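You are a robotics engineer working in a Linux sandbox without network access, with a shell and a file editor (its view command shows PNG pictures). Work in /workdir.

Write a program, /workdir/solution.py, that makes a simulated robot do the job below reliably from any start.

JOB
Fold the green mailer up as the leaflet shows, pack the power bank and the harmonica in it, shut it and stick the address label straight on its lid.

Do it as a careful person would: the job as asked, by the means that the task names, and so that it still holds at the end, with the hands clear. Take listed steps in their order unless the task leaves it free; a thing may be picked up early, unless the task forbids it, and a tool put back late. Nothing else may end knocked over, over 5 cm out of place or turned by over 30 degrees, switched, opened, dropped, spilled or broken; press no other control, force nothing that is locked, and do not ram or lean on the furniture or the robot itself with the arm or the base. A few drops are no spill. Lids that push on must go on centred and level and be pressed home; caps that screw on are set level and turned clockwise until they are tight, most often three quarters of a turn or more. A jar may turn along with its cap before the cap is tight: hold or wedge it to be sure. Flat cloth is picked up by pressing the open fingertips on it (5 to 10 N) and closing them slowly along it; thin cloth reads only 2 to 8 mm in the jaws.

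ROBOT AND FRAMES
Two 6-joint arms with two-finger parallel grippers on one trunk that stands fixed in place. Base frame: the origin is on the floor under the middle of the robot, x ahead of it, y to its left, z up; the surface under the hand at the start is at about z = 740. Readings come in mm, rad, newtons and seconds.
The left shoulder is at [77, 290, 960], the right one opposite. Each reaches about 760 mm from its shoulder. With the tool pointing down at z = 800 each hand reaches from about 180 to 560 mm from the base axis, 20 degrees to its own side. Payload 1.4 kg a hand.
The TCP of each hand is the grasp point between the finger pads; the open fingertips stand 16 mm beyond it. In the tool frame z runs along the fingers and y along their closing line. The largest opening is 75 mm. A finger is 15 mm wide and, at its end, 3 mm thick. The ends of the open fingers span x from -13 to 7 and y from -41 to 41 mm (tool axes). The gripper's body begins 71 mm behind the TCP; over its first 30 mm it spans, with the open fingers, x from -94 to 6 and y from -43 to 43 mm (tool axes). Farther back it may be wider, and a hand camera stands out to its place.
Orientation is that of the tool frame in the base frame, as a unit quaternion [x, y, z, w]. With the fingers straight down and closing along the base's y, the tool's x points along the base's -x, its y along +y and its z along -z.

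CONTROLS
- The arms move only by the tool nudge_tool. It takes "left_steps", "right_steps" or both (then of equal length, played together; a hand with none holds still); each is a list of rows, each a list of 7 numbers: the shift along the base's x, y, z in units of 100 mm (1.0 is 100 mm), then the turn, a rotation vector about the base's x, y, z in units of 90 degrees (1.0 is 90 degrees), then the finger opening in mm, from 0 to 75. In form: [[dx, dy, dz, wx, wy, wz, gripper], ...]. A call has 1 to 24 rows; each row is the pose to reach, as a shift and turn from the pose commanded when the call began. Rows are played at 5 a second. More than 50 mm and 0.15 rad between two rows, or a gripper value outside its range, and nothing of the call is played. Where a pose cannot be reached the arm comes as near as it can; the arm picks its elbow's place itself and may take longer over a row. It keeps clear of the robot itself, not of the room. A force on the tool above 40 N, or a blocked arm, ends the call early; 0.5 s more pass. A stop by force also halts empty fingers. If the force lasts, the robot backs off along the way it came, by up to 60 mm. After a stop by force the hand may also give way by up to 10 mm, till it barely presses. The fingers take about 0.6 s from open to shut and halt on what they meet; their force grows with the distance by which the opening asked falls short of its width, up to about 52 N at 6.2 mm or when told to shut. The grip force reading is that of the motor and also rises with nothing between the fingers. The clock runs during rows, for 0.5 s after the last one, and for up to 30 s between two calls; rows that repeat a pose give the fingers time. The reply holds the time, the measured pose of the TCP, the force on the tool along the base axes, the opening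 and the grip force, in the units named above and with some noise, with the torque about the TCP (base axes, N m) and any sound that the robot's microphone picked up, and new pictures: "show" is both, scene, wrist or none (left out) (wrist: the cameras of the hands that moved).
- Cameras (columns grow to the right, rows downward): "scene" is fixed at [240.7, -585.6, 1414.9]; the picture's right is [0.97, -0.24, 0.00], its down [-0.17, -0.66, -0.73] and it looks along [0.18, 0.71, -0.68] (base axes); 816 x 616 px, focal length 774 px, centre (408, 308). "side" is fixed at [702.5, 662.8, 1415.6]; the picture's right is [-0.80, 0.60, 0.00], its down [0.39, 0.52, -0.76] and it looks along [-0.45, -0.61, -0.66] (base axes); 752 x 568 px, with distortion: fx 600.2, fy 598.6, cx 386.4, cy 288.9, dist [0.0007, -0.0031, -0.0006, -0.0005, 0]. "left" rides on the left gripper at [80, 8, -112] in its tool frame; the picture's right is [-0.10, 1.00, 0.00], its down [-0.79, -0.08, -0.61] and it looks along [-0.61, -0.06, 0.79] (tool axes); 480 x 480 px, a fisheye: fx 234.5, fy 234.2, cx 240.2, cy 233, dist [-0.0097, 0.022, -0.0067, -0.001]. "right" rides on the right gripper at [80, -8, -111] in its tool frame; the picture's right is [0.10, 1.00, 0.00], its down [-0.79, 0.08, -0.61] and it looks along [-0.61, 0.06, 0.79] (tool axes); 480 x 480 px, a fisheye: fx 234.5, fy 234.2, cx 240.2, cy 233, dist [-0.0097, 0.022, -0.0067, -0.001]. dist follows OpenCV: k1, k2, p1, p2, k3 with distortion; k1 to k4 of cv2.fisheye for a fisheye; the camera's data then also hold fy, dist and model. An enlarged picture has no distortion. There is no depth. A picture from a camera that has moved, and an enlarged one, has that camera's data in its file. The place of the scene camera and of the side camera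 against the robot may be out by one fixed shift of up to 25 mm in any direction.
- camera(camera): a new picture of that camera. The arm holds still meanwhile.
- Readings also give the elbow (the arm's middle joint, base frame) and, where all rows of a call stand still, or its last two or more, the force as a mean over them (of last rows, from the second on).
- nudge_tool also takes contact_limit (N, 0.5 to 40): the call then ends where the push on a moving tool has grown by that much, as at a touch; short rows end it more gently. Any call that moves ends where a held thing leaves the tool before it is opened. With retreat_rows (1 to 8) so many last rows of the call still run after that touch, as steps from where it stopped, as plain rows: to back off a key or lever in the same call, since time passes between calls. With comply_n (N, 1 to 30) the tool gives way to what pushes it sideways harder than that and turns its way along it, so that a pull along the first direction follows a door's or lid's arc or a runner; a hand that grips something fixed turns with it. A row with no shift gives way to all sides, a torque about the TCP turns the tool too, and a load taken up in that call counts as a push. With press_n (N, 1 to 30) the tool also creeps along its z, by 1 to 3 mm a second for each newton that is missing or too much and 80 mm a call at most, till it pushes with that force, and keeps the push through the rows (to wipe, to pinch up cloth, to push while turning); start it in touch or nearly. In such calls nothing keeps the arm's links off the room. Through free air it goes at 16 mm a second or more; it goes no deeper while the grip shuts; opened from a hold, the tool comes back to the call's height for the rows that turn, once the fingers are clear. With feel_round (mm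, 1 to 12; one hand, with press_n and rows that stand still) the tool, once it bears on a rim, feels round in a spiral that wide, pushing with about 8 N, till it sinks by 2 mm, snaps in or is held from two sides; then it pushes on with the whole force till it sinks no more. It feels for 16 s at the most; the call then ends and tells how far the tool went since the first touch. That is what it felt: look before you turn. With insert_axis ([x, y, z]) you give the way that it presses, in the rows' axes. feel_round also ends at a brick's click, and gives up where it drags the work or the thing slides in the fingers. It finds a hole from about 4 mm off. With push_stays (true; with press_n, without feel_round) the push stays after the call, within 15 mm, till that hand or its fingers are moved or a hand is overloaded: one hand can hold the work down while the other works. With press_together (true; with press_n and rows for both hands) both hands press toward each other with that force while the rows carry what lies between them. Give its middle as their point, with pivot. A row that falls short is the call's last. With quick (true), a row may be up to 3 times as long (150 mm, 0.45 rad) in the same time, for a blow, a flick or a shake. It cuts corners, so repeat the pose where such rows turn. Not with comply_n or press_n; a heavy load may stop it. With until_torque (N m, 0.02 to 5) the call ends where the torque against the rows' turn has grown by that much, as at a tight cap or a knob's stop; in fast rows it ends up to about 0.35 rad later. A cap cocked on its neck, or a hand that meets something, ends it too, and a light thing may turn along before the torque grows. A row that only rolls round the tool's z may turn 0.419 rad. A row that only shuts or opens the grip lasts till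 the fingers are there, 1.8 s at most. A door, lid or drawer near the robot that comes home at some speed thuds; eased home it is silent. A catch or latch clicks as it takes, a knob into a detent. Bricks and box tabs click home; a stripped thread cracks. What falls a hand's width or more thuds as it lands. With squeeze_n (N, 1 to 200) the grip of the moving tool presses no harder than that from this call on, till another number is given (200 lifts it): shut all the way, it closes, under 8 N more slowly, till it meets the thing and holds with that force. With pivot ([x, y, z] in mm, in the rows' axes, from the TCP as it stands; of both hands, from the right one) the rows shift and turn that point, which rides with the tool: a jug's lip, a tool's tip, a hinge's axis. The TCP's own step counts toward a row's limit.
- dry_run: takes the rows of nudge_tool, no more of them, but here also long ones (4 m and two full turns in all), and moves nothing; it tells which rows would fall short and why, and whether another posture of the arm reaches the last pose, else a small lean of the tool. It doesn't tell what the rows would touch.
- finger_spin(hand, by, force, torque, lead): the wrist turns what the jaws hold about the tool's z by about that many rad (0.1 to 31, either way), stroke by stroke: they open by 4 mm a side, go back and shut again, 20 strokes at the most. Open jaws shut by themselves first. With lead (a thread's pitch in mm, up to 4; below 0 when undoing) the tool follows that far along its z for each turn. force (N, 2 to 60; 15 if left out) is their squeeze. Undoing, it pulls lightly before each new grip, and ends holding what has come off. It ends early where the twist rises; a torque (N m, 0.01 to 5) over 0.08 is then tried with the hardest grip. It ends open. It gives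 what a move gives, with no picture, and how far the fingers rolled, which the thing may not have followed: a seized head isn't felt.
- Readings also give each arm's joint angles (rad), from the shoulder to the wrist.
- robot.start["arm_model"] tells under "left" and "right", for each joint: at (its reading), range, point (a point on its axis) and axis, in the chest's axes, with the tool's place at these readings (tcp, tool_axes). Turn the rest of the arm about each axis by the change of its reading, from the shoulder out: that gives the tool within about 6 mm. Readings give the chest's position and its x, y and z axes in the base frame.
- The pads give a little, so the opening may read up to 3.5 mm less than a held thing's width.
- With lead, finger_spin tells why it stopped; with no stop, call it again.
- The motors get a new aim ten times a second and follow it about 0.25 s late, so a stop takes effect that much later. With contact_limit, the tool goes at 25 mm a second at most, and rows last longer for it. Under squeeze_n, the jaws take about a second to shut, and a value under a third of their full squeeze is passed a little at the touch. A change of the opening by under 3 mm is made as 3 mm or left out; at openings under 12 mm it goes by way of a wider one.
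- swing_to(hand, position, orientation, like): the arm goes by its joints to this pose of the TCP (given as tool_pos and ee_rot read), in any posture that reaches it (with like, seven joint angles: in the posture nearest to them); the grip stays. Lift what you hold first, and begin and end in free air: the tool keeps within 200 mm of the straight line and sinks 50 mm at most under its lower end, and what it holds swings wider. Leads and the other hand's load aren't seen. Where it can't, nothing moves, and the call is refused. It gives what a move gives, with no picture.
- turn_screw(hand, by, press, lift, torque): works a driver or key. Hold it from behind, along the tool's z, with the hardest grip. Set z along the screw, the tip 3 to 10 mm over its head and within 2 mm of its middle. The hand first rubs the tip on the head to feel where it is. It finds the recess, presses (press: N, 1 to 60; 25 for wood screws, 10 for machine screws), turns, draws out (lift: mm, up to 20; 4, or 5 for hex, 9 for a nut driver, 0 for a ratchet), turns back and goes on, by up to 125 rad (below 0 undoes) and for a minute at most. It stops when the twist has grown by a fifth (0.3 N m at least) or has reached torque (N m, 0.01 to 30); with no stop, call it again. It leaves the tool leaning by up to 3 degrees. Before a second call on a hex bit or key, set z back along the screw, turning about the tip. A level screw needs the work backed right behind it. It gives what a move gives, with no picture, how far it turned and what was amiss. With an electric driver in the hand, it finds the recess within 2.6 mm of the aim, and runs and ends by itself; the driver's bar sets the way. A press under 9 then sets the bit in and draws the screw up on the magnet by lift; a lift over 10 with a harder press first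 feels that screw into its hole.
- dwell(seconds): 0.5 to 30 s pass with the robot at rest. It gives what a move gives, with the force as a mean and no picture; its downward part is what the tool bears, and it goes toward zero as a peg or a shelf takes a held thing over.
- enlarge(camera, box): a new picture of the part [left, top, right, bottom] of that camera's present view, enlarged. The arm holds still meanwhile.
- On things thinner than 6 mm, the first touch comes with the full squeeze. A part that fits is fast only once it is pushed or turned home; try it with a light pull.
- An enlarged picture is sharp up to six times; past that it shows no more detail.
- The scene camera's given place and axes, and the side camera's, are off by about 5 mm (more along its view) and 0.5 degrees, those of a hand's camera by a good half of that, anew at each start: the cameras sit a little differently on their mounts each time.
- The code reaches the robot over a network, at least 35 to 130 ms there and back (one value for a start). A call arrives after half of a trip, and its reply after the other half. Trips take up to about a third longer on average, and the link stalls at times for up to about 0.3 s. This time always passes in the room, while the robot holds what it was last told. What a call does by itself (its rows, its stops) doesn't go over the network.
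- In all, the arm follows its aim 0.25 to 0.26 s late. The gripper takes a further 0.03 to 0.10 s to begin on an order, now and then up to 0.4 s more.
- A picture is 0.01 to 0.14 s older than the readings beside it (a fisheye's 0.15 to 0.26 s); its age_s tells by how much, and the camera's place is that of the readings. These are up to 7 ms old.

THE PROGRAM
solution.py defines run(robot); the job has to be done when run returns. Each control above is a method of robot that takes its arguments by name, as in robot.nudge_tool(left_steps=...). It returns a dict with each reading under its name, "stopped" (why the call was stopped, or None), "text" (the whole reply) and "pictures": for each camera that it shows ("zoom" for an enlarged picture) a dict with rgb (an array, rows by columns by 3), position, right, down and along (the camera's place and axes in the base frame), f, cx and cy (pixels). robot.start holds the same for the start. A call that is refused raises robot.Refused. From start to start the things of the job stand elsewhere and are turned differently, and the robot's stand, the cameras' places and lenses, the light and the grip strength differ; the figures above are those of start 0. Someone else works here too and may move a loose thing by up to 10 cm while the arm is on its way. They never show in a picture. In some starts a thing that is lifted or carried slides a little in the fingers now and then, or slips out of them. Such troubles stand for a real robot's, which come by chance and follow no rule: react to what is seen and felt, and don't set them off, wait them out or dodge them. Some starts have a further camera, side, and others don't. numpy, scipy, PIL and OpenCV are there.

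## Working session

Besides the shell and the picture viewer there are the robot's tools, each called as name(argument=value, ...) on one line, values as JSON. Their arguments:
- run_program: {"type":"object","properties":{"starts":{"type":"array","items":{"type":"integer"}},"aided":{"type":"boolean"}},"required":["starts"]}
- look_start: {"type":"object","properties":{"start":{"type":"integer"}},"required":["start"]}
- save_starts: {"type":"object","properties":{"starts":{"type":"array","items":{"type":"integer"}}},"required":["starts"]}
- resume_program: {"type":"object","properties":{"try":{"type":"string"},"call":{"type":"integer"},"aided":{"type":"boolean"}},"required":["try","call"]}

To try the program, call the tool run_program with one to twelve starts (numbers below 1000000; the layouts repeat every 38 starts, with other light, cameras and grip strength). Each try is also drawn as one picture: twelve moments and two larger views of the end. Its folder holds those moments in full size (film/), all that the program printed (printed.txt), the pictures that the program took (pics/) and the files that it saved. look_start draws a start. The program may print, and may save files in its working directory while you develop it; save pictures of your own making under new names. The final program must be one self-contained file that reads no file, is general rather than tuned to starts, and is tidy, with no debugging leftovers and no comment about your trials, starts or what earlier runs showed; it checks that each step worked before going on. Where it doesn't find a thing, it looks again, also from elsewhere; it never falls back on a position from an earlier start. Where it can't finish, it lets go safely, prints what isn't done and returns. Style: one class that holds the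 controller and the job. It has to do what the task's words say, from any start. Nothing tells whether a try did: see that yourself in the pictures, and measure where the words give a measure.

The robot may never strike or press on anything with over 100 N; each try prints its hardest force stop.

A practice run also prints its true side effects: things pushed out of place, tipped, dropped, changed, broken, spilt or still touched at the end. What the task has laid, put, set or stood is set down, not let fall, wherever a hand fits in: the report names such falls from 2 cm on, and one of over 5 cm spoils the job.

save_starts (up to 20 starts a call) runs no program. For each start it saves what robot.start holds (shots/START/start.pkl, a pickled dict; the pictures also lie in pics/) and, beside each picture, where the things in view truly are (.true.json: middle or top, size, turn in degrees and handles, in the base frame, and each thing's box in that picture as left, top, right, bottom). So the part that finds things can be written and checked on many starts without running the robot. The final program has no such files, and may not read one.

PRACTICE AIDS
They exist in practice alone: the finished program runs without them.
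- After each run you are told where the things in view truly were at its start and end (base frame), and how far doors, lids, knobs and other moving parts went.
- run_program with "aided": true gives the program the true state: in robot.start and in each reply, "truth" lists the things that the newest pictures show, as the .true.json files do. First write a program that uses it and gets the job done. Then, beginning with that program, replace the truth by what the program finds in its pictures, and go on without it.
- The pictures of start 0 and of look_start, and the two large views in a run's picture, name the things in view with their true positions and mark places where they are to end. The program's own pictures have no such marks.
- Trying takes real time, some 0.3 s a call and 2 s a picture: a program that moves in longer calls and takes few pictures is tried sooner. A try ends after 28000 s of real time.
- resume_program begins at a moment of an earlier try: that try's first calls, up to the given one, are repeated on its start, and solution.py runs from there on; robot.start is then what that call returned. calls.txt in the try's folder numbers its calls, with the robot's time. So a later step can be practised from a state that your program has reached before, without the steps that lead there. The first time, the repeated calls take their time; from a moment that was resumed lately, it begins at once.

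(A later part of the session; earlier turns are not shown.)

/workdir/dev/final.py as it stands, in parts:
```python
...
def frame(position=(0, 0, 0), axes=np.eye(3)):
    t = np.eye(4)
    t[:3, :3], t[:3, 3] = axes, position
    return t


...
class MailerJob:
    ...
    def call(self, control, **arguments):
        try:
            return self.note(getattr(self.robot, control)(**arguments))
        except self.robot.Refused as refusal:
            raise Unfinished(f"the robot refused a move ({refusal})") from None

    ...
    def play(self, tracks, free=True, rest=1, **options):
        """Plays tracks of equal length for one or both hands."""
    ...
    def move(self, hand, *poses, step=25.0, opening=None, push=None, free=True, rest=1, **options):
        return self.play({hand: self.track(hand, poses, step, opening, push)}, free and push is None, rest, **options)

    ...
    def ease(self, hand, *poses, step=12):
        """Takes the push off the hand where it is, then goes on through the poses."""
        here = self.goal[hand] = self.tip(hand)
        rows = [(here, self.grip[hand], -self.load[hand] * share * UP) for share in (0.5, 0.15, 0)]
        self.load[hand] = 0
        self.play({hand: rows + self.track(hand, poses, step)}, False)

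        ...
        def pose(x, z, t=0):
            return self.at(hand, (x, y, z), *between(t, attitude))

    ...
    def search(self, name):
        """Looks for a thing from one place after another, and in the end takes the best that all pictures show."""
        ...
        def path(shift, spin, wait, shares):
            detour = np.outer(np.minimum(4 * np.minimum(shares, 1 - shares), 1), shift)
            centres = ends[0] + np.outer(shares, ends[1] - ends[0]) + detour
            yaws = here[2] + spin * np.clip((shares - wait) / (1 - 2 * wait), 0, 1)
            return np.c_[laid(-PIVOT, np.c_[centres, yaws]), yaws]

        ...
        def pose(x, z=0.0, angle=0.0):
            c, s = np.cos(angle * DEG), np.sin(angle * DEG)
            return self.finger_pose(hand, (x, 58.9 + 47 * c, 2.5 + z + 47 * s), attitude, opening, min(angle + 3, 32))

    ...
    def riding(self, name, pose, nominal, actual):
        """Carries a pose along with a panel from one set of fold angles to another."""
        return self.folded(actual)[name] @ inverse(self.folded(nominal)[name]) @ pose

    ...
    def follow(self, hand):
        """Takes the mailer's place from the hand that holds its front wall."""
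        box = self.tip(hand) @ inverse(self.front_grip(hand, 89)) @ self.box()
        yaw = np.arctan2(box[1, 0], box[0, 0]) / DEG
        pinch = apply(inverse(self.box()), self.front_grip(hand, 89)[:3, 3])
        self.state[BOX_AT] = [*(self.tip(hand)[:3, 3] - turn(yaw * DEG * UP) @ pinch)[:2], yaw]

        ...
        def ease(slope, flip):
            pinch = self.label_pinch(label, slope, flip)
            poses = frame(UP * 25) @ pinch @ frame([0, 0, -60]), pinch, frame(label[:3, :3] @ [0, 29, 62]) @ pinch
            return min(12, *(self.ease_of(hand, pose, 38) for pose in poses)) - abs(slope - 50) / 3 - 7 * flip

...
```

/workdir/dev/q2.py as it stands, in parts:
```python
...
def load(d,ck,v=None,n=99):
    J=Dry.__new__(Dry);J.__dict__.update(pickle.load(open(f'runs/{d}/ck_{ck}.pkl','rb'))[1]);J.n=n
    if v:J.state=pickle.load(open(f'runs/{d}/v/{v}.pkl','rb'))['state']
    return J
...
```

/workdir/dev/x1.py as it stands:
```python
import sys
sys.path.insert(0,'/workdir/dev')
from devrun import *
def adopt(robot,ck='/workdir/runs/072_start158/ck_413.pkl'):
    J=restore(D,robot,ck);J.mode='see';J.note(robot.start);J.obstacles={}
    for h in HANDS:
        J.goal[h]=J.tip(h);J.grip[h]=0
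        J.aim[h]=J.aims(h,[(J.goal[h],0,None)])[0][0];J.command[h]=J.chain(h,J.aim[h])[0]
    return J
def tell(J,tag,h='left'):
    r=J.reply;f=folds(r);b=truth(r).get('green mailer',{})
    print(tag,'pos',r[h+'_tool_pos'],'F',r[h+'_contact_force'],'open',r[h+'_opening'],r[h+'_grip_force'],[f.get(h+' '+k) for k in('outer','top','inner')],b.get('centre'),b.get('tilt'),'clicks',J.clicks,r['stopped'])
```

```bash
cd /workdir; sed -n 426,442p runs/072_start158/calls.txt; grep -h "pinched\|drawn" runs/07[0-7]_*/log.txt | cut -c1-150 | head -90
```

```text
426 763.6 s nudge_tool
427 765.0 s nudge_tool
428 765.8 s nudge_tool
429 766.5 s nudge_tool
430 767.3 s nudge_tool
431 769.0 s nudge_tool
432 770.8 s nudge_tool
433 772.7 s nudge_tool
434 774.3 s nudge_tool
435 775.5 s nudge_tool
436 777.3 s nudge_tool
437 780.3 s nudge_tool
438 781.6 s nudge_tool
439 783.6 s nudge_tool
440 785.8 s nudge_tool
441 788.6 s nudge_tool
442 788.6 s camera
#413 pinched 8.5 756.5 err [1.4 4.5 2.1] {Linner:110,Ltop:70,Lwing:-3} box(2, 1, -1, 0)
#414 drawn 9.5 2 err [ 3.1  1.1 -5.4] {Linner:100,Ltop:81,Lwing:-3} box(2, 1, -1, 0)
#471 pinched 8.5 855.5 err [2.4 1.7 0.7] {Rinner:107,Rtop:73} box(5, 1, -1, 0)
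#472 drawn 12.6 2 err [ 3.7 -0.8 -0.6] {Rinner:100,Rtop:80} box(5, 1, -1, 0)
#560 wing pinched 7.2 err [-0.7 -1.9  1.7] {Lwing:172} box(2, 1, 0, 0)
#591 wing pinched 7.4 err [ 0.7 -2.6  2.0] {Rwing:172} box(4, 0, -1, 0)
#625 lid drawn err [ 1.7 -1.5  1.2] {tuck:80,lid:62,Rwing:95,Lwing:93} box(4, 0, -1, 0)
#635 lid drawn err [1.6 2.9 2.3] {tuck:71,lid:49,Rwing:95,Lwing:93} box(4, 0, -1, 0)
#672 label pinched 0.6 err [2.7 1.8 8.4] {Lwing:93,lid:92,tuck:88} box(4, 1, 0, 0)
#419 pinched 8.5 736.4 err [ 2.2  1.8 -0.4] {Linner:111,Ltop:69,Lwing:-3} box(1, -17, -1, 0)
#420 drawn 12.0 2 err [ 2.4  0.0 -4.2] {Linner:99,Ltop:81,Lwing:-3} box(1, -17, -1, 0)
#478 pinched 12.9 832.9 err [-2.8  1.6  2.7] {Rinner:100,Rtop:72} box(4, -15, 0, 0)
#479 drawn 12.3 0 err [-1.9 -0.5  0.8] {Rinner:103,Rtop:70} box(4, -15, 0, 0)
#480 drawn 10.8 0 err [  0.2  -5.1 -14.7] {Rinner:108,Rtop:69} box(4, -15, 0, 0)
#483 pinched 8.5 842.0 err [ 1.0 -1.9 -5.8] {Rinner:109,Rtop:71} box(4, -15, -1, 0)
#484 drawn 15.2 0 err [ 1.2 -4.3 -3.2] {Rinner:109,Rtop:71} box(4, -15, 0, 0)
#485 drawn 13.1 2 err [ 2.2 -4.8 -7.9] {Rinner:99,Rtop:81} box(4, -15, 0, 0)
#578 wing pinched 9.2 err [-0.2 -2.0 -0.1] {Lwing:170} box(2, -17, 0, 0)
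#611 wing pinched 8.5 err [ 0.6  0.7 -0.1] {Rwing:171} box(3, -15, 0, 0)
#647 lid drawn err [ 0.6 -3.6 -8.2] {tuck:89,lid:62,Rwing:93,Lwing:95} box(1, -16, -1, 0)
#659 lid drawn err [ 1.2  3.3 -0.0] {tuck:80,lid:49,Rwing:93,Lwing:95} box(3, -17, -1, 0)
#698 label pinched 0.4 err [6.8 1.8 7.8] {Lwing:95,lid:92,tuck:88} box(2, -17, -1, 0)
#471 pinched 8.4 861.8 err [ 0.7  2.6 -0.6] {Linner:111,Ltop:69,Lwing:-3} box(0, 5, -1, 0)
#472 drawn 12.8 2 err [ 1.3 -2.1 -5.4] {Linner:100,Ltop:80,Lwing:-3} box(0, 5, -1, 0)
#531 pinched 8.4 959.5 err [1.4 3.3 1.0] {Rinner:110,Rtop:70} box(3, 7, -1, 0)
#532 drawn 12.5 2 err [ 1.9  0.7 -2.2] {Rinner:100,Rtop:80} box(3, 7, -1, 0)
#617 wing pinched 13.0 err [-0.2 -1.3  0.7] {Lwing:167,lid:-2} box(-1, 6, 0, 0)
#647 wing pinched 9.0 err [ 0.8 -2.1  0.6] {Rwing:170} box(2, 7, -1, 0)
#681 lid drawn err [ 1.7 -3.7 -4.1] {tuck:78,lid:66,Rwing:96,Lwing:94} box(1, 4, 0, 0)
#691 lid drawn err [0.2 0.9 2.5] {tuck:70,lid:49,Rwing:96,Lwing:94} box(1, 5, 0, 0)
#752 label pinched 0.2 err [-2.4  2.8  4.3] {Lwing:93,lid:92,tuck:88} box(3, 5, 0, 0)
#432 pinched 8.4 770.8 err [-0.5  2.2  2.4] {Linner:109,Ltop:71,Lwing:-3} box(-2, 13, 0, 0)
#433 drawn 11.5 2 err [-0.3 -3.8 -5.0] {Linner:99,Ltop:81,Lwing:-3} box(-2, 13, 0, 0)
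#491 pinched 8.4 870.1 err [-0.2  5.2  1.0] {Rinner:109,Rtop:71} box(2, 12, 0, 0)
#492 drawn 11.5 2 err [ 1.6  1.2 -8.9] {Rinner:99,Rtop:81} box(2, 12, 0, 0)
#582 wing pinched 8.4 err [-5.9  6.4  7.6] {Lwing:34,lid:11} box(7, 16, -3, 0)
#599 wing pinched 8.4 err [-0.1 -0.5  0.9] {Lwing:171} box(0, 11, 0, 0)
#630 wing pinched 8.1 err [-0.3 -3.2  1.5] {Rwing:172} box(3, 8, -2, 0)
#663 lid drawn err [ 2.3 -2.5 -0.5] {tuck:77,lid:64,Rwing:93,Lwing:91} box(-1, 11, 0, 0)
#674 lid drawn err [ 1.3  1.6 -1.2] {tuck:72,lid:50,Rwing:93,Lwing:91} box(0, 12, 0, 0)
#711 label pinched 0.3 err [1.7 5.0 5.0] {Lwing:91,lid:92,tuck:88} box(0, 12, 0, 0)
#424 pinched 8.6 753.8 err [1.0 6.3 2.0] {Linner:110,Ltop:70,Lwing:-3} box(2, -4, 0, 0)
#425 drawn 11.4 2 err [ 2.5  2.8 -5.8] {Linner:100,Ltop:81,Lwing:-3} box(1, -4, 0, 0)
#484 pinched 8.6 850.8 err [1.3 3.2 0.3] {Rinner:110,Rtop:71} box(4, -2, 0, 0)
#485 drawn 11.9 2 err [2.3 0.9 1.1] {Rinner:100,Rtop:80} box(4, -2, -1, 0)
#573 wing pinched 12.5 err [-0.5 -1.1  0.8] {Lwing:167,lid:-2} box(1, -3, 0, 0)
#605 wing pinched 9.0 err [-0.2 -2.3  0.8] {Rwing:171} box(4, -5, 0, 0)
#638 lid drawn err [ 1.0 -1.8 -0.3] {tuck:77,lid:63,Rwing:94,Lwing:93} box(2, -5, 0, 0)
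#651 lid drawn err [2.5 2.2 1.6] {tuck:70,lid:49,Rwing:94,Lwing:93} box(2, -4, 0, 0)
#690 label pinched 0.4 err [0.2 1.7 4.0] {Lwing:93,lid:92} box(1, -5, 0, 0)
#417 pinched 15.2 751.0 err [-2.7  4.3  1.5] {Ltop:75,Lwing:-3} box(-5, 14, -1, 0)
#418 drawn 12.0 0 err [-2.3 -0.6  1.3] {Ltop:76,Lwing:-3} box(-5, 14, -1, 0)
#419 drawn 10.5 0 err [-1.2 -3.9 -8.2] {Linner:97,Ltop:74,Lwing:-3} box(-5, 14, -1, 0)
#422 pinched 8.2 759.9 err [ 1.2  2.6 -6.1] {Linner:111,Ltop:69,Lwing:-3,lid:3} box(-5, 13, 0, 2)
#423 drawn 13.5 0 err [ 2.5 -5.4 -7.6] {Linner:111,Ltop:69,Lwing:-3,lid:2} box(-6, 12, 1, 1)
#424 drawn 13.2 0 err [ 2.8 -5.8 -5.5] {Linner:111,Ltop:69,Lwing:-3,lid:2} box(-6, 12, 1, 1)
#427 pinched 8.6 768.1 err [ 2.4 -1.7 -1.5] {Linner:112,Ltop:68,Lwing:-3} box(-5, 12, 0, 0)
#428 drawn 17.4 0 err [ 2.0 -5.7 -2.5] {Linner:111,Ltop:69,Lwing:-3} box(-5, 13, 0, 0)
#429 drawn 17.9 2 err [ 3.5 -9.9 -3.8] {Linner:101,Ltop:80,Lwing:-3} box(-5, 13, 0, 0)
#487 pinched 8.6 868.2 err [ 2.4  2.5 -0.1] {Rinner:109,Rtop:71} box(0, 15, 0, 0)
#488 drawn 11.5 2 err [ 1.7 -3.2 -4.0] {Rinner:100,Rtop:80} box(0, 15, 0, 0)
#577 wing pinched 8.2 err [-1.0 -2.0  1.7] {Lwing:172,lid:-2} box(-4, 14, 1, 0)
#607 wing pinched 8.2 err [ 0.6 -1.7  0.7] {Rwing:172} box(-1, 14, 1, 0)
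#641 lid drawn err [ 3.1 -3.3 -5.1] {tuck:67,lid:71,Rwing:94,Lwing:94} box(-2, 13, 0, 0)
#654 lid drawn err [-0.3  0.2  0.7] {tuck:75,lid:51,Rwing:94,Lwing:94} box(-2, 15, 0, 0)
#698 lid drawn err [ 0.8 -1.3 -1.5] {tuck:54,lid:54,Rwing:94,Lwing:94} box(-1, 14, 0, 0)
#734 lid drawn err [-1.3  1.3  2.1] {tuck:53,lid:54,Rwing:94,Lwing:94} box(0, 14, 0, 0)
#385 pinched 15.7 716.9 err [-2.2  5.2  3.1] {Ltop:77,Lwing:-3}
#386 drawn 13.3 0 err [-1.2  1.4  3.3] {Ltop:77,Lwing:-3}
#387 drawn 13.2 0 err [ 0.8 -3.7 -0.9] {Ltop:77,Lwing:-3}
#390 pinched 8.4 725.8 err [1.7 5.1 1.8] {Linner:107,Ltop:73,Lwing:-3} box(-2, 0, 0, 0)
#391 drawn 12.1 2 err [ 2.1  1.3 -1.0] {Linner:100,Ltop:80,Lwing:-3} box(-2, 0, 0, 0)
#447 pinched 8.8 825.6 err [ 3.0  1.5 -0.6] {Rinner:104,Rtop:76} box(3, 1, 0, 0)
#448 drawn 11.4 2 err [4.0 0.3 0.3] {Rinner:100,Rtop:80} box(3, 1, 0, 0)
#539 wing pinched 8.4 err [ 0.2 -0.1  2.0] {Lwing:172,lid:-2}
#570 wing pinched 8.4 err [ 0.1 -0.6  1.8] {Rwing:171} box(2, 1, 0, 0)
#605 lid drawn err [ 0.4 -1.7  0.3] {tuck:82,lid:62,Rwing:94,Lwing:94}
#618 lid drawn err [ 3.1  2.9 -0.3] {tuck:74,lid:50,Rwing:94,Lwing:94}
#666 label pinched 0.3 err [1.1 1.1 6.3] {Lwing:94,lid:92,tuck:88} box(2, 0, 0, 0)
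#465 pinched 15.9 860.9 err [-1.8  3.6  2.1] {Ltop:76,Lwing:-3} box(-2, 0, 0, 0)
#466 drawn 12.1 0 err [-1.0  0.1  2.5] {Ltop:76,Lwing:-3} box(-2, 0, 0, 0)
#467 drawn 13.3 0 err [ 1.3 -4.6 -4.2] {Ltop:76,Lwing:-3} box(-2, 0, 0, 0)
#470 pinched 8.6 869.2 err [ 2.1  3.4 -2.4] {Linner:112,Ltop:68,Lwing:-3} box(-3, -1, 0, 1)
#471 drawn 35.9 0 err [ 3.2 -0.8 -2.7] {Linner:112,Ltop:68,Lwing:-3} box(-3, -1, 0, 0)
#472 drawn 36.1 0 err [ 4.0 -3.7 -4.0] {Linner:112,Ltop:68,Lwing:-3} box(-3, -1, 0, 0)
#475 pinched 8.4 877.6 err [ 2.8 -2.0 -1.3] {Linner:111,Ltop:69,Lwing:-3} box(-3, -1, 0, 0)
#476 drawn 17.5 0 err [ 2.5 -5.1 -1.1] {Linner:107,Ltop:73,Lwing:-3} box(-3, -1, 0, 0)
#477 drawn 18.3 2 err [  5.2 -10.3  -4.9] {Linner:100,Ltop:80,Lwing:-3} box(-3, -1, 0, 0)
#533 pinched 17.3 975.9 err [-3.1  3.7  1.7] {Rinner:84,Rtop:81}
#534 drawn 12.6 0 err [-1.1  0.8  3.3] {Rinner:84,Rtop:82}
```

```bash
cd /workdir; sed -i "s/for k in('outer','top','inner')\],/for k in('outer','top','inner')],f.get('back'),'t',r['t'],/" dev/x1.py; cat > solution.py <<'EOF'
import sys
sys.path.insert(0,'/workdir/dev')
from x1 import *
def run(robot):
    J=adopt(robot);h='left';J.clicks=0
    J.call('camera',camera='left')
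    p=J.tip(h);pose=lambda z:frame((z-25)*UP)@p
    tell(J,'start')
    for k,squeeze in enumerate((9,12,16)):
        if k:J.play({h:[(pose(25),0,-UP)]*5},False,squeeze_n=200);tell(J,'pinch')
        J.play({h:[(pose(21),0,-f*UP) for f in (2,4,8,12,16,16)]},False,squeeze_n=squeeze);tell(J,'drawn')
        J.play({h:[(pose(18),0,-f*UP) for f in (19,23,23)]},False);tell(J,'more');J.load[h]=23
        J.ease(h);tell(J,'eased')
        if J.clicks>=2:break
        J.move(h,J.goal[h],pose(25),opening=13,step=5,free=False);tell(J,'opened')
EOF
```

```text
(no output)
```

resume_program(try="079_start306", call=407, aided=true)

```text
start 306: the program ran to its end; ended at 775 s after 15 calls; force stops 0; side effects: parcel front is still touched; parcel left side is still touched; parcel left inner is still touched; picture: runs/084_start306/film.png
truly, at the start (base frame, mm): green mailer middle [309.0, 52.0, 741.0], turned -125.0 degrees; power bank middle [516.0, 180.0, 749.0], turned 64.0 degrees; green mailer inside top [312.0, 50.0, 743.0], turned -125.0 degrees; harmonica middle [320.0, 253.0, 749.0], turned 163.0 degrees; address label middle [345.0, -424.0, 815.0], turned -111.0 degrees; green mailer right back ear middle [307.0, -101.0, 741.0], turned to 0.0 degrees (shut 90.0, open 0.0); green mailer left outer wall middle [385.0, 160.0, 741.0], turned to -0.0 degrees (shut 90.0, open 0.0); green mailer left front ear middle [310.0, 205.0, 741.0], turned to -0.0 degrees (shut 90.0, open 0.0); green mailer left wall top middle [403.0, 187.0, 741.0], turned to 0.0 degrees (shut 90.0, open 0.0); green mailer left inner wall middle [421.0, 213.0, 741.0], turned to 0.0 degrees (shut 90.0, open 0.0); green mailer right outer wall middle [233.0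, -57.0, 741.0], turned to -0.0 degrees (shut 90.0, open 0.0); green mailer right lid wing middle [388.0, -142.0, 741.0], turned to 0.0 degrees (shut 90.0, open 0.0); green mailer right wall top middle [214.0, -83.0, 741.0], turned to 0.0 degrees (shut 90.0, open 0.0); green mailer back wall middle [381.0, 1.0, 741.0], turned to -0.0 degrees (shut 90.0, open 0.0); green mailer right inner wall middle [196.0, -109.0, 741.0], turned to 0.0 degrees (shut 90.0, open 0.0); green mailer left back ear middle [452.0, 106.0, 741.0], turned to 0.0 degrees (shut 90.0, open 0.0)
truly, at the end (base frame, mm): green mailer middle [372.0, -9.0, 742.0], turned -91.0 degrees; power bank middle [520.0, 395.0, 749.0], turned 90.0 degrees; green mailer inside top [376.0, -9.0, 743.0], turned -91.0 degrees; harmonica middle [331.0, 433.0, 749.0], turned -135.0 degrees; address label middle [345.0, -424.0, 815.0], turned -111.0 degrees; green mailer left front ear middle [342.0, 92.0, 769.0], turned to 89.7 degrees (shut 90.0, open 0.0); green mailer left inner wall middle [374.0, 86.0, 775.0], turned to 117.0 degrees (shut 90.0, open 0.0); green mailer left outer wall middle [375.0, 94.0, 771.0], turned to 90.1 degrees (shut 90.0, open 0.0); green mailer left wall top middle [375.0, 91.0, 801.0], turned to 57.6 degrees (shut 90.0, open 0.0); green mailer right front ear middle [338.0, -108.0, 769.0], turned to 90.5 degrees (shut 90.0, open 0.0); green mailer left back ear middle [411.0, 90.0, 772.0], turned to 89.7 degrees (shut 90.0, open 0.0); green mailer front wall middle [314.0, -7.0, 770.0], turned to 91.4 degrees (shut 90.0, open 0.0); green mailer right outer wall middle [369.0, -141.0, 742.0], turned to 0.1 degrees (shut 90.0, open 0.0); green mailer right back ear middle [407.0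, -111.0, 772.0], turned to 85.7 degrees (shut 90.0, open 0.0); green mailer right wall top middle [369.0, -174.0, 742.0], turned to 0.2 degrees (shut 90.0, open 0.0); green mailer left lid wing middle [449.0, 103.0, 857.0], turned to -2.3 degrees (shut 90.0, open 0.0)
truly, parts that move: green mailer right back ear turns from 90 (shut) to 0 (open) degrees: 0 at the start, 0 to 85.7 on the way, 85.7 at the end; green mailer left outer wall turns from 90 (shut) to 0 (open) degrees: -0 at the start, -0 to 90.5 on the way, 90.1 at the end; green mailer left front ear turns from 90 (shut) to 0 (open) degrees: -0 at the start, -0 to 90.1 on the way, 89.7 at the end; green mailer left wall top turns from 90 (shut) to 0 (open) degrees: 0 at the start, 0 to 60.9 on the way, 57.6 at the end; green mailer left inner wall turns from 90 (shut) to 0 (open) degrees: 0 at the start, 0 to 121.1 on the way, 117 at the end; green mailer right outer wall turns from 90 (shut) to 0 (open) degrees: -0 at the start, -0 to 0.1 on the way, 0.1 at the end; green mailer right lid wing turns from 90 (shut) to 0 (open) degrees: 0 at the start, 0 to 0 on the way, 0 at the end; green mailer right wall top turns from 90 (shut) to 0 (open) degrees: 0 at the start, 0 to 0.2 on the way, 0.2 at the end
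start pos [363.6, 101.4, 766.9] F [6.1, -2.6, 0.2] open 8.4 30.5 [90.5, 58.7, 120.8] 83.5 t 751.7 [372.0, -9.0, 742.0] 0 clicks 0 None
drawn pos [362.5, 104.2, 765.5] F [-0.3, 1.7, 26.3] open 8.4 30.1 [90.4, 59.8, 119.8] 83.0 t 753.9 [372.0, -9.0, 741.0] 0 clicks 0 None
more pos [360.8, 105.4, 762.2] F [-5.0, 6.9, 30.5] open 8.4 30.5 [90.4, 60.4, 119.2] 83.0 t 755.2 [372.0, -9.0, 741.0] 0 clicks 0 None
eased pos [364.7, 103.3, 765.5] F [3.0, -1.8, -0.1] open 8.4 30.0 [90.4, 60.5, 119.1] 83.0 t 756.8 [372.0, -9.0, 741.0] 0 clicks 0 None
opened pos [361.2, 100.1, 767.6] F [4.3, 1.1, -7.1] open 12.8 1.8 [90.2, 56.7, 118.2] 83.0 t 758.2 [372.0, -9.0, 742.0] 0 clicks 0 None
pinch pos [360.7, 102.1, 768.3] F [-0.2, 3.9, 3.1] open 8.4 29.2 [90.5, 58.4, 121.1] 83.0 t 760.0 [372.0, -9.0, 742.0] 0 clicks 0 None
drawn pos [360.0, 103.5, 767.4] F [-6.1, 7.6, 25.0] open 8.4 29.3 [90.4, 59.7, 119.9] 83.0 t 762.1 [372.0, -9.0, 741.0] 0 clicks 0 None
more pos [358.1, 105.7, 764.5] F [-4.3, 6.8, 33.0] open 8.4 28.8 [90.4, 60.5, 119.1] 83.0 t 763.5 [372.0, -9.0, 741.0] 0 clicks 0 None
eased pos [361.9, 103.8, 767.6] F [0.6, -1.1, 0.1] open 8.4 29.7 [90.4, 60.7, 118.9] 83.0 t 764.9 [372.0, -9.0, 741.0] 0 clicks 0 None
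opened pos [359.6, 100.3, 767.1] F [-1.7, 6.2, 3.3] open 12.8 2.3 [90.1, 57.0, 117.6] 83.0 t 766.3 [372.0, -9.0, 742.0] 0 clicks 0 None
pinch pos [359.3, 102.3, 766.9] F [-2.9, 6.1, 3.8] open 8.4 28.1 [90.5, 58.8, 120.6] 83.0 t 768.1 [372.0, -9.0, 742.0] 0 clicks 0 None
drawn pos [358.5, 103.6, 766.8] F [-6.1, 8.3, 24.4] open 8.4 28.5 [90.4, 59.8, 119.7] 83.0 t 770.2 [372.0, -9.0, 741.0] 0 clicks 0 None
more pos [356.5, 105.2, 763.6] F [-4.0, 7.2, 32.1] open 8.4 28.2 [90.4, 60.7, 118.9] 83.0 t 771.6 [372.0, -9.0, 741.0] 0 clicks 0 None
eased pos [359.5, 102.4, 766.6] F [0.5, -1.2, -1.9] open 8.4 28.3 [90.4, 60.9, 118.7] 83.0 t 773.2 [372.0, -9.0, 741.0] 0 clicks 0 None
opened pos [358.8, 100.2, 766.8] F [-0.9, 4.2, 2.4] open 12.8 2.3 [90.1, 57.6, 117.0] 83.0 t 774.9 [372.0, -9.0, 742.0] 0 clicks 0 None
```

```bash
cd /workdir; cat > solution.py <<'EOF'
import sys
sys.path.insert(0,'/workdir/dev')
from x1 import *
def run(robot):
    J=adopt(robot);h='left';J.clicks=0
    J.call('camera',camera='left')
    p=J.tip(h);pose=lambda z:frame((z-25)*UP)@p
    for gap in (10,9,8,7,6,4):
        J.move(h,J.goal[h],pose(25),opening=14,step=5,free=False,squeeze_n=200)
        J.play({h:[(pose(25),gap,-UP)]*3},False);tell(J,f'gap {gap}')
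    for sq in (5,9,14):
        J.move(h,J.goal[h],pose(25),opening=14,step=5,free=False,squeeze_n=200)
        J.play({h:[(pose(25),0,-UP)]*5},False,squeeze_n=sq);tell(J,f'squeeze {sq}')
    J.move(h,J.goal[h],pose(25),opening=14,step=5,free=False,squeeze_n=200)
    J.play({h:[(pose(25),8,-UP)]*3},False);tell(J,'gap 8')
    J.play({h:[(pose(21),8,-f*UP) for f in (2,4,8,12,16,16)]},False);tell(J,'drawn')
    J.play({h:[(pose(18),8,-f*UP) for f in (19,23,23)]},False);tell(J,'more')
EOF
```

```text
(no output)
```

resume_program(try="079_start306", call=407, aided=true)

```text
start 306: the program ran to its end; ended at 786 s after 23 calls; force stops 0; side effects: parcel front is still touched; parcel left side is still touched; parcel left inner is still touched; picture: runs/085_start306/film.png
truly, at the start (base frame, mm): green mailer middle [309.0, 52.0, 741.0], turned -125.0 degrees; power bank middle [516.0, 180.0, 749.0], turned 64.0 degrees; green mailer inside top [312.0, 50.0, 743.0], turned -125.0 degrees; harmonica middle [320.0, 253.0, 749.0], turned 163.0 degrees; address label middle [345.0, -424.0, 815.0], turned -111.0 degrees; green mailer right back ear middle [307.0, -101.0, 741.0], turned to 0.0 degrees (shut 90.0, open 0.0); green mailer left outer wall middle [385.0, 160.0, 741.0], turned to -0.0 degrees (shut 90.0, open 0.0); green mailer left front ear middle [310.0, 205.0, 741.0], turned to -0.0 degrees (shut 90.0, open 0.0); green mailer left wall top middle [403.0, 187.0, 741.0], turned to 0.0 degrees (shut 90.0, open 0.0); green mailer left inner wall middle [421.0, 213.0, 741.0], turned to 0.0 degrees (shut 90.0, open 0.0); green mailer right outer wall middle [233.0, -57.0, 741.0], turned to -0.0 degrees (shut 90.0,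 open 0.0); green mailer right lid wing middle [388.0, -142.0, 741.0], turned to 0.0 degrees (shut 90.0, open 0.0); green mailer right wall top middle [214.0, -83.0, 741.0], turned to 0.0 degrees (shut 90.0, open 0.0); green mailer back wall middle [381.0, 1.0, 741.0], turned to -0.0 degrees (shut 90.0, open 0.0); green mailer right inner wall middle [196.0, -109.0, 741.0], turned to 0.0 degrees (shut 90.0, open 0.0); green mailer left back ear middle [452.0, 106.0, 741.0], turned to 0.0 degrees (shut 90.0, open 0.0)
truly, at the end (base frame, mm): green mailer middle [372.0, -9.0, 741.0], turned -91.0 degrees; power bank middle [520.0, 395.0, 749.0], turned 90.0 degrees; green mailer inside top [376.0, -9.0, 743.0], turned -91.0 degrees; harmonica middle [331.0, 433.0, 749.0], turned -135.0 degrees; address label middle [345.0, -424.0, 815.0], turned -111.0 degrees; green mailer left outer wall middle [375.0, 94.0, 771.0], turned to 90.4 degrees (shut 90.0, open 0.0); green mailer left inner wall middle [375.0, 88.0, 774.0], turned to 118.7 degrees (shut 90.0, open 0.0); green mailer left front ear middle [343.0, 92.0, 769.0], turned to 89.9 degrees (shut 90.0, open 0.0); green mailer left wall top middle [375.0, 91.0, 801.0], turned to 60.9 degrees (shut 90.0, open 0.0); green mailer right front ear middle [338.0, -108.0, 769.0], turned to 90.5 degrees (shut 90.0, open 0.0); green mailer left back ear middle [411.0, 90.0, 772.0], turned to 90.0 degrees (shut 90.0, open 0.0); green mailer front wall middle [314.0, -7.0, 770.0], turned to 91.2 degrees (shut 90.0, open 0.0); green mailer right outer wall middle [369.0, -141.0, 742.0], turned to 0.1 degrees (shut 90.0, open 0.0); green mailer right back ear middle [407.0, -112.0, 772.0], turned to 85.7 degrees (shut 90.0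, open 0.0); green mailer right wall top middle [368.0, -174.0, 742.0], turned to 0.2 degrees (shut 90.0, open 0.0); green mailer left lid wing middle [449.0, 103.0, 857.0], turned to -2.3 degrees (shut 90.0, open 0.0)
truly, parts that move: green mailer right back ear turns from 90 (shut) to 0 (open) degrees: 0 at the start, 0 to 85.7 on the way, 85.7 at the end; green mailer left outer wall turns from 90 (shut) to 0 (open) degrees: -0 at the start, -0 to 90.5 on the way, 90.4 at the end; green mailer left front ear turns from 90 (shut) to 0 (open) degrees: -0 at the start, -0 to 90.1 on the way, 89.9 at the end; green mailer left wall top turns from 90 (shut) to 0 (open) degrees: 0 at the start, 0 to 60.9 on the way, 60.9 at the end; green mailer left inner wall turns from 90 (shut) to 0 (open) degrees: 0 at the start, 0 to 122 on the way, 118.7 at the end; green mailer right outer wall turns from 90 (shut) to 0 (open) degrees: -0 at the start, -0 to 0.1 on the way, 0.1 at the end; green mailer right lid wing turns from 90 (shut) to 0 (open) degrees: 0 at the start, 0 to 0 on the way, 0 at the end; green mailer right wall top turns from 90 (shut) to 0 (open) degrees: 0 at the start, 0 to 0.2 on the way, 0.2 at the end
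gap 10 pos [363.0, 101.0, 767.5] F [4.3, -0.3, -0.3] open 10.5 4.3 [90.4, 56.7, 120.7] 83.0 t 755.5 [372.0, -9.0, 742.0] 0 clicks 0 None
gap 9 pos [361.9, 101.4, 767.1] F [0.7, 3.3, 4.4] open 9.2 6.8 [90.5, 58.5, 120.4] 83.0 t 759.1 [372.0, -9.0, 742.0] 0 clicks 0 None
gap 8 pos [362.3, 101.6, 767.1] F [1.6, 1.2, 5.3] open 8.4 50.1 [90.5, 57.7, 121.7] 83.0 t 762.2 [372.0, -9.0, 742.0] 0 clicks 0 None
gap 7 pos [362.5, 102.2, 767.1] F [0.8, 1.8, 3.0] open 8.6 23.6 [90.5, 58.2, 121.3] 83.0 t 764.8 [372.0, -9.0, 742.0] 0 clicks 0 None
gap 6 pos [361.8, 101.8, 766.8] F [0.6, 3.9, 4.9] open 8.4 27.2 [90.5, 58.1, 121.3] 83.0 t 767.5 [372.0, -9.0, 742.0] 0 clicks 0 None
gap 4 pos [361.9, 101.8, 766.7] F [2.4, 2.4, 3.6] open 8.4 43.0 [90.5, 57.4, 122.0] 83.0 t 770.1 [372.0, -9.0, 742.0] 0 clicks 0 None
squeeze 5 pos [362.2, 101.1, 766.7] F [0.2, 3.5, 2.4] open 10.7 4.8 [90.4, 56.3, 120.7] 83.0 t 773.2 [372.0, -9.0, 742.0] 0 clicks 0 None
squeeze 9 pos [361.7, 102.1, 766.7] F [0.5, 3.4, 2.8] open 8.8 9.3 [90.4, 59.4, 120.1] 83.0 t 776.2 [372.0, -9.0, 742.0] 0 clicks 0 None
squeeze 14 pos [361.1, 101.7, 766.4] F [-0.9, 3.7, 4.6] open 8.4 37.4 [90.5, 59.2, 120.3] 83.0 t 779.8 [372.0, -9.0, 741.0] 0 clicks 0 None
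gap 8 pos [361.4, 102.1, 766.4] F [1.4, 1.5, 2.1] open 8.6 22.6 [90.5, 58.4, 121.1] 83.5 t 782.9 [372.0, -9.0, 742.0] 0 clicks 0 None
drawn pos [360.6, 103.5, 766.1] F [-1.8, 5.2, 23.0] open 8.6 22.8 [90.4, 59.9, 119.6] 83.5 t 784.9 [372.0, -9.0, 741.0] 0 clicks 0 None
more pos [357.9, 106.1, 759.9] F [-1.4, 4.6, 29.3] open 8.8 24.3 [90.4, 60.9, 118.7] 83.5 t 786.3 [372.0, -9.0, 741.0] 0 clicks 0 None
```

```bash
cd /workdir; sed -i "s/f.get('back'),'t'/f.get('back'),f.get('front'),'t'/" dev/x1.py; cat > solution.py <<'EOF'
import sys
sys.path.insert(0,'/workdir/dev')
from x1 import *
def run(robot):
    J=adopt(robot);h='left';J.clicks=0
    J.call('camera',camera='left')
    robot.enlarge(camera='left',box=[205,205,265,265])
    p=J.tip(h);pose=lambda z:frame((z-25)*UP)@p
    J.follow('right');g=J.tip('right');print(J.state[BOX_AT])
    J.move(h,J.goal[h],pose(25),opening=14,step=5,free=False,squeeze_n=200)
    J.move('right',J.riding('front',g,{'front':90},{'front':85}),step=2,free=False);tell(J,'front out')
    J.play({h:[(pose(25),0,-UP)]*5},False,squeeze_n=9);tell(J,'squeeze 9')
    robot.enlarge(camera='left',box=[205,205,265,265])
    J.play({h:[(pose(21),0,-f*UP) for f in (2,4,8,12,16,16)]},False);tell(J,'drawn')
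    J.play({h:[(pose(18),0,-f*UP) for f in (19,23,23)]},False);tell(J,'more')
    robot.enlarge(camera='left',box=[205,205,265,265])
EOF
```

```text
(no output)
```

resume_program(try="079_start306", call=407, aided=true)

```text
start 306: the program ran to its end; ended at 761 s after 9 calls; force stops 0; side effects: parcel is still touched; parcel front is still touched; parcel left side is still touched; parcel left inner is still touched; picture: runs/086_start306/film.png
truly, at the start (base frame, mm): green mailer middle [309.0, 52.0, 741.0], turned -125.0 degrees; power bank middle [516.0, 180.0, 749.0], turned 64.0 degrees; green mailer inside top [312.0, 50.0, 743.0], turned -125.0 degrees; harmonica middle [320.0, 253.0, 749.0], turned 163.0 degrees; address label middle [345.0, -424.0, 815.0], turned -111.0 degrees; green mailer right back ear middle [307.0, -101.0, 741.0], turned to 0.0 degrees (shut 90.0, open 0.0); green mailer left outer wall middle [385.0, 160.0, 741.0], turned to -0.0 degrees (shut 90.0, open 0.0); green mailer left front ear middle [310.0, 205.0, 741.0], turned to -0.0 degrees (shut 90.0, open 0.0); green mailer left wall top middle [403.0, 187.0, 741.0], turned to 0.0 degrees (shut 90.0, open 0.0); green mailer left inner wall middle [421.0, 213.0, 741.0], turned to 0.0 degrees (shut 90.0, open 0.0); green mailer right outer wall middle [233.0, -57.0, 741.0], turned to -0.0 degrees (shut 90.0, open 0.0); green mailer right lid wing middle [388.0, -142.0, 741.0], turned to 0.0 degrees (shut 90.0, open 0.0); green mailer right wall top middle [214.0, -83.0, 741.0], turned to 0.0 degrees (shut 90.0, open 0.0); green mailer back wall middle [381.0, 1.0, 741.0], turned to -0.0 degrees (shut 90.0, open 0.0); green mailer right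 inner wall middle [196.0, -109.0, 741.0], turned to 0.0 degrees (shut 90.0, open 0.0); green mailer left back ear middle [452.0, 106.0, 741.0], turned to 0.0 degrees (shut 90.0, open 0.0)
truly, at the end (base frame, mm): green mailer middle [372.0, -9.0, 741.0], turned -91.0 degrees; power bank middle [520.0, 395.0, 749.0], turned 90.0 degrees; green mailer inside top [376.0, -9.0, 743.0], turned -91.0 degrees; harmonica middle [331.0, 433.0, 749.0], turned -135.0 degrees; address label middle [345.0, -424.0, 815.0], turned -111.0 degrees; green mailer left outer wall middle [375.0, 94.0, 771.0], turned to 90.4 degrees (shut 90.0, open 0.0); green mailer left inner wall middle [375.0, 88.0, 774.0], turned to 118.6 degrees (shut 90.0, open 0.0); green mailer left front ear middle [340.0, 92.0, 771.0], turned to 90.0 degrees (shut 90.0, open 0.0); green mailer left wall top middle [375.0, 91.0, 801.0], turned to 60.9 degrees (shut 90.0, open 0.0); green mailer right front ear middle [335.0, -108.0, 771.0], turned to 90.5 degrees (shut 90.0, open 0.0); green mailer left back ear middle [411.0, 90.0, 772.0], turned to 90.0 degrees (shut 90.0, open 0.0); green mailer front wall middle [311.0, -7.0, 770.0], turned to 85.6 degrees (shut 90.0, open 0.0); green mailer right outer wall middle [369.0, -141.0, 742.0], turned to 0.1 degrees (shut 90.0, open 0.0); green mailer right back ear middle [407.0, -111.0, 772.0], turned to 85.7 degrees (shut 90.0, open 0.0); green mailer back wall middle [435.0, -10.0, 770.0], turned to 82.6 degrees (shut 90.0, open 0.0); green mailer right wall top middle [368.0, -174.0, 742.0], turned to 0.2 degrees (shut 90.0, open 0.0)
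truly, parts that move: green mailer right back ear turns from 90 (shut) to 0 (open) degrees: 0 at the start, 0 to 85.7 on the way, 85.7 at the end; green mailer left outer wall turns from 90 (shut) to 0 (open) degrees: -0 at the start, -0 to 90.5 on the way, 90.4 at the end; green mailer left front ear turns from 90 (shut) to 0 (open) degrees: -0 at the start, -0 to 90.1 on the way, 90 at the end; green mailer left wall top turns from 90 (shut) to 0 (open) degrees: 0 at the start, 0 to 60.9 on the way, 60.9 at the end; green mailer left inner wall turns from 90 (shut) to 0 (open) degrees: 0 at the start, 0 to 120.8 on the way, 118.6 at the end; green mailer right outer wall turns from 90 (shut) to 0 (open) degrees: -0 at the start, -0 to 0.1 on the way, 0.1 at the end; green mailer right lid wing turns from 90 (shut) to 0 (open) degrees: 0 at the start, 0 to 0 on the way, 0 at the end; green mailer right wall top turns from 90 (shut) to 0 (open) degrees: 0 at the start, 0 to 0.2 on the way, 0.2 at the end
[359.3 -14.5 -90.9]
front out pos [363.1, 99.9, 767.6] F [6.3, -2.6, -3.9] open 12.8 2.5 [90.4, 54.5, 119.9] 82.6 85.6 t 755.9 [372.0, -9.0, 742.0] 0 clicks 0 None
squeeze 9 pos [362.8, 101.9, 767.6] F [2.7, 3.4, 1.4] open 9.0 7.2 [90.4, 59.5, 120.0] 82.6 85.6 t 757.7 [372.0, -9.0, 742.0] 0 clicks 0 None
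drawn pos [361.7, 103.6, 754.2] F [1.6, 2.6, 12.9] open 9.2 9.0 [90.4, 60.8, 118.7] 82.6 85.6 t 759.9 [372.0, -9.0, 741.0] 0 clicks 0 None
more pos [360.8, 104.6, 754.0] F [6.7, -0.2, 12.7] open 9.0 7.9 [90.4, 60.9, 118.7] 82.6 85.6 t 761.3 [372.0, -9.0, 741.0] 0 clicks 0 None
```

```bash
cd /workdir; for f in runs/06[0-9]_*/log.txt runs/07[0-7]_*/log.txt; do python - "$f" <<'EOF'
import sys,re
L=open(sys.argv[1]).read().split('\n');out=[]
def back(l):
    m=re.search(r'[{,]back:(\d+)',l);return m[1] if m else '~'
for k,l in enumerate(L):
    if 'STEP set the back' in l:out.append('RAISE')
    if 'STEP latch' in l:
        s=[x for x in L[:k] if ' see ' in x][-1:];t=re.search(r"'back': (\d+)",s[0]) if s else 0
        out.append('\n    latch est '+(back(s[0]) if s else '?')+(' true '+t[1] if t else ''))
    for tag in('rolled','pinched','drawn'):
        if re.match(r'#\d+ '+tag,l):
            t=re.search(r'[LR]top:(\d+)',l);out.append(f"{tag[0]}:{back(l)}/{t[1] if t else '~'}"+('!' if tag=='drawn' and l.split()[3]=='2' else ''))
if out:print(sys.argv[1][5:-8],' '.join(out))
EOF
done | head -150; grep -n "def rest_after" -A4 solution.py
```

```text
063_start0 RAISE 
    latch est ~ r:~/~ p:~/70 d:~/82! 
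    latch est ~ r:~/~ 
    latch est ~ r:~/111 p:~/119 d:~/118 
    latch est ~ r:~/69 p:~/69 d:~/68 d:~/68 p:~/68 d:~/68 d:~/68 p:~/68 d:~/68 d:~/68
063_start33 RAISE 
    latch est ~ r:~/83 
    latch est ~ r:~/79 p:~/74 d:~/81!
063_start37 RAISE 
    latch est ~ r:~/~ p:~/70 d:~/70 d:~/70 p:~/71 d:~/80! 
    latch est ~ r:~/~ p:~/74 d:~/80!
063_start4 
    latch est 81 r:~/74 p:~/69 d:~/80! 
    latch est ~ r:~/84 p:~/76 d:~/81!
064_start47 RAISE 
    latch est ~ r:~/~ p:~/72 d:~/80! 
    latch est ~ r:~/~ p:~/72 d:~/82!
064_start69 RAISE 
    latch est ~ r:~/~ p:~/74 d:~/82! 
    latch est ~ r:~/~ p:~/70 d:~/80!
064_start72 RAISE 
    latch est ~ r:~/~ p:~/74 d:~/74 d:~/73 p:~/69 d:~/69 d:~/70 p:~/68 d:~/70 d:~/80! 
    latch est ~ r:~/~ p:~/80 d:~/81 d:~/82 p:~/73 d:~/74 d:~/82!
066_start103 RAISE 
    latch est ~ r:~/~ p:~/73 d:~/82! 
    latch est ~ r:~/~ p:~/71 d:~/72 d:~/79 p:~/81 d:~/81!
066_start108 RAISE 
    latch est ~ r:~/~ p:~/71 d:~/80! 
    latch est ~ r:~/~ p:~/75 d:~/75 d:~/74 p:~/74 d:~/75 d:~/75 p:~/78 d:~/78 d:~/80!
066_start77 RAISE 
    latch est ~ r:~/~ p:~/75 d:~/80! 
    latch est ~ r:~/~ p:~/72 d:~/81!
066_start79 
    latch est 80 r:84/76 p:~/74 d:~/80! 
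    latch est ~ r:~/~ p:~/72 d:~/81!
066_start81 RAISE 
    latch est ~ r:~/~ p:~/72 d:~/81! 
    latch est ~ r:~/~ p:~/72 d:~/81!
066_start84 RAISE 
    latch est ~ r:~/81 p:~/69 d:~/81! 
    latch est ~ r:~/~ p:~/98 d:~/99 d:~/99 p:~/98 d:~/98 d:~/98 p:~/98 d:~/98 d:~/98 
    latch est ~ r:~/110 p:~/62 d:~/62 d:~/62 p:~/57 d:~/57 d:~/57 p:~/57 d:~/57 d:~/57 
    latch est ~ r:~/60 p:~/57 d:~/57 d:~/57 p:~/57 d:~/57 d:~/57 p:~/57 d:~/57 d:~/57
066_start86 RAISE 
    latch est ~ r:~/~ p:~/69 d:~/82! 
    latch est ~ r:~/80 p:~/71 d:~/80! 
    latch est ~ r:~/~ p:~/~ d:~/~ d:~/~ p:~/~ d:~/~ d:~/~ p:~/~ d:~/~ d:~/~ 
    latch est ~ r:~/~ p:~/~ d:~/~ d:~/~ p:~/~ d:~/~ d:~/~ p:~/~ d:~/~ d:~/~
066_start90 RAISE 
    latch est ~ r:~/~ p:~/74 d:~/74 d:~/75 p:~/80 d:~/80! 
    latch est ~ r:~/~ p:~/74 d:~/81!
067_start126 RAISE 
    latch est ~ r:~/~ p:~/74 d:~/81! 
    latch est ~ r:~/~ p:~/~ d:~/~ d:~/~ p:~/~ d:~/~ d:~/~ p:~/~ d:~/~ d:~/~ 
    latch est ~ r:~/~ p:~/~ d:~/~ d:~/~ p:~/~ d:~/~ d:~/~ p:~/~ d:~/~ d:~/~ 
    latch est ~ r:~/~ p:~/79 d:~/80!
067_start130 RAISE 
    latch est ~ r:~/~ p:~/75 d:~/81! 
    latch est ~ r:~/84 p:~/75 d:~/81!
067_start131 RAISE 
    latch est ~ r:~/~ p:~/70 d:~/80! 
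    latch est ~ r:~/~ p:~/73 d:~/81!
067_start134 RAISE 
    latch est ~ r:~/~ p:~/69 d:~/69 d:~/69 p:~/69 d:~/80! 
    latch est ~ r:~/~ p:~/~ d:~/~ d:~/~ p:~/~ d:~/~ d:~/~ p:~/~ d:~/~ d:~/~ 
    latch est ~ r:~/81 p:~/70 d:~/81!
067_start135 RAISE 
    latch est ~ r:~/~ p:~/70 d:~/80! 
    latch est ~ r:~/~ p:~/76 d:~/80!
067_start137 RAISE 
    latch est ~ r:~/~ p:~/69 d:~/69 d:~/69 p:~/69 d:~/80! 
    latch est ~ r:~/~ p:~/79 d:~/80 d:~/81 p:~/73 d:~/78 d:~/81!
067_start138 RAISE 
    latch est ~ r:~/~ p:~/72 d:~/81! 
    latch est ~ r:~/~ p:~/75 d:~/75 d:~/72 p:~/72 d:~/72 d:~/75 p:~/76 d:~/78 d:~/81!
067_start142 RAISE 
    latch est ~ r:~/~ p:~/75 d:~/75 d:~/72 p:~/69 d:~/81! 
    latch est ~ r:~/~ p:~/76 d:~/80!
067_start144 RAISE 
    latch est 84 r:~/~ p:~/70 d:~/81! 
    latch est ~ r:~/~ p:~/81 d:~/81 d:~/82 p:~/72 d:~/73 d:~/81!
067_start149 RAISE 
    latch est ~ r:~/~ p:~/68 d:~/80! 
    latch est ~ r:~/~ p:~/~ d:~/~ d:~/~ p:~/~ d:~/~ d:~/~ p:~/~ d:~/~ d:~/~ 
    latch est ~ r:~/~ p:~/~ d:~/~ d:~/~ p:~/~ d:~/~ d:~/~ p:~/~ d:~/~ d:~/~ 
    latch est ~ r:~/~ p:~/75 d:~/81!
067_start150 RAISE 
    latch est ~ r:~/~ p:~/71 d:~/72 d:~/80! 
    latch est ~ r:~/~ p:~/76 d:~/74 d:~/71 p:~/78 d:~/80!
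072_start152 RAISE 
    latch est ~ r:~/~ p:~/70 d:~/81! 
    latch est ~ r:~/~ p:~/73 d:~/80!
072_start154 
    latch est 82 r:~/79 p:~/69 d:~/81! 
    latch est ~ r:~/~ p:~/72 d:~/70 d:~/69 p:~/71 d:~/71 d:~/81!
072_start156 RAISE 
    latch est ~ r:~/84 p:~/69 d:~/80! 
    latch est ~ r:~/~ p:~/70 d:~/80!
072_start158 RAISE 
    latch est ~ r:~/~ p:~/71 d:~/81! 
    latch est ~ r:~/~ p:~/71 d:~/81!
072_start160 RAISE 
    latch est ~ r:~/~ p:~/70 d:~/81! 
    latch est ~ r:~/~ p:~/71 d:~/80!
072_start162 RAISE 
    latch est ~ r:~/~ p:~/75 d:~/76 d:~/74 p:~/69 d:~/69 d:~/69 p:~/68 d:~/69 d:~/80! 
    latch est ~ r:~/84 p:~/71 d:~/80!
072_start163 RAISE 
    latch est ~ r:~/~ p:~/77 d:~/77 d:~/77 p:~/73 d:~/80! 
    latch est ~ r:~/~ p:~/76 d:~/80!
072_start171 RAISE 
    latch est ~ r:~/~ p:~/76 d:~/76 d:~/76 p:~/68 d:~/68 d:~/68 p:~/69 d:~/73 d:~/80! 
    latch est ~ r:~/~ p:~/81 d:~/82 d:~/82 p:~/73 d:~/72 d:~/73 p:~/78 d:~/80!
072_start174 RAISE 
    latch est ~ r:~/~ p:~/81 d:~/81! 
    latch est ~ r:~/~ p:~/77 d:~/81!
072_start177 RAISE 
    latch est ~ r:~/82 p:~/69 d:~/80! 
    latch est ~ r:~/~ p:~/80 d:~/80 d:~/82 p:~/72 d:~/80!
072_start178 
    latch est 82 r:~/~ p:~/77 d:~/81! 
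    latch est ~ r:~/~ p:~/74 d:~/73 d:~/73 p:~/68 d:~/77 d:~/82!
072_start185 RAISE 
    latch est ~ r:~/~ p:~/75 d:~/75 d:~/76 p:~/69 d:~/76 d:~/80! 
    latch est ~ r:~/~ p:~/79 d:~/79 d:~/79 p:~/71 d:~/72 d:~/74 p:~/77 d:~/79 d:~/80!
076_start246 
    latch est 83 r:~/~ p:~/70 d:~/80! 
    latch est ~ r:~/~ p:~/81 d:~/81 d:~/82 p:~/70 d:~/81!
077_start208 
    latch est 80 r:~/82 p:84/69 d:~/81! 
    latch est ~ r:~/~ p:~/75 d:~/80!
```

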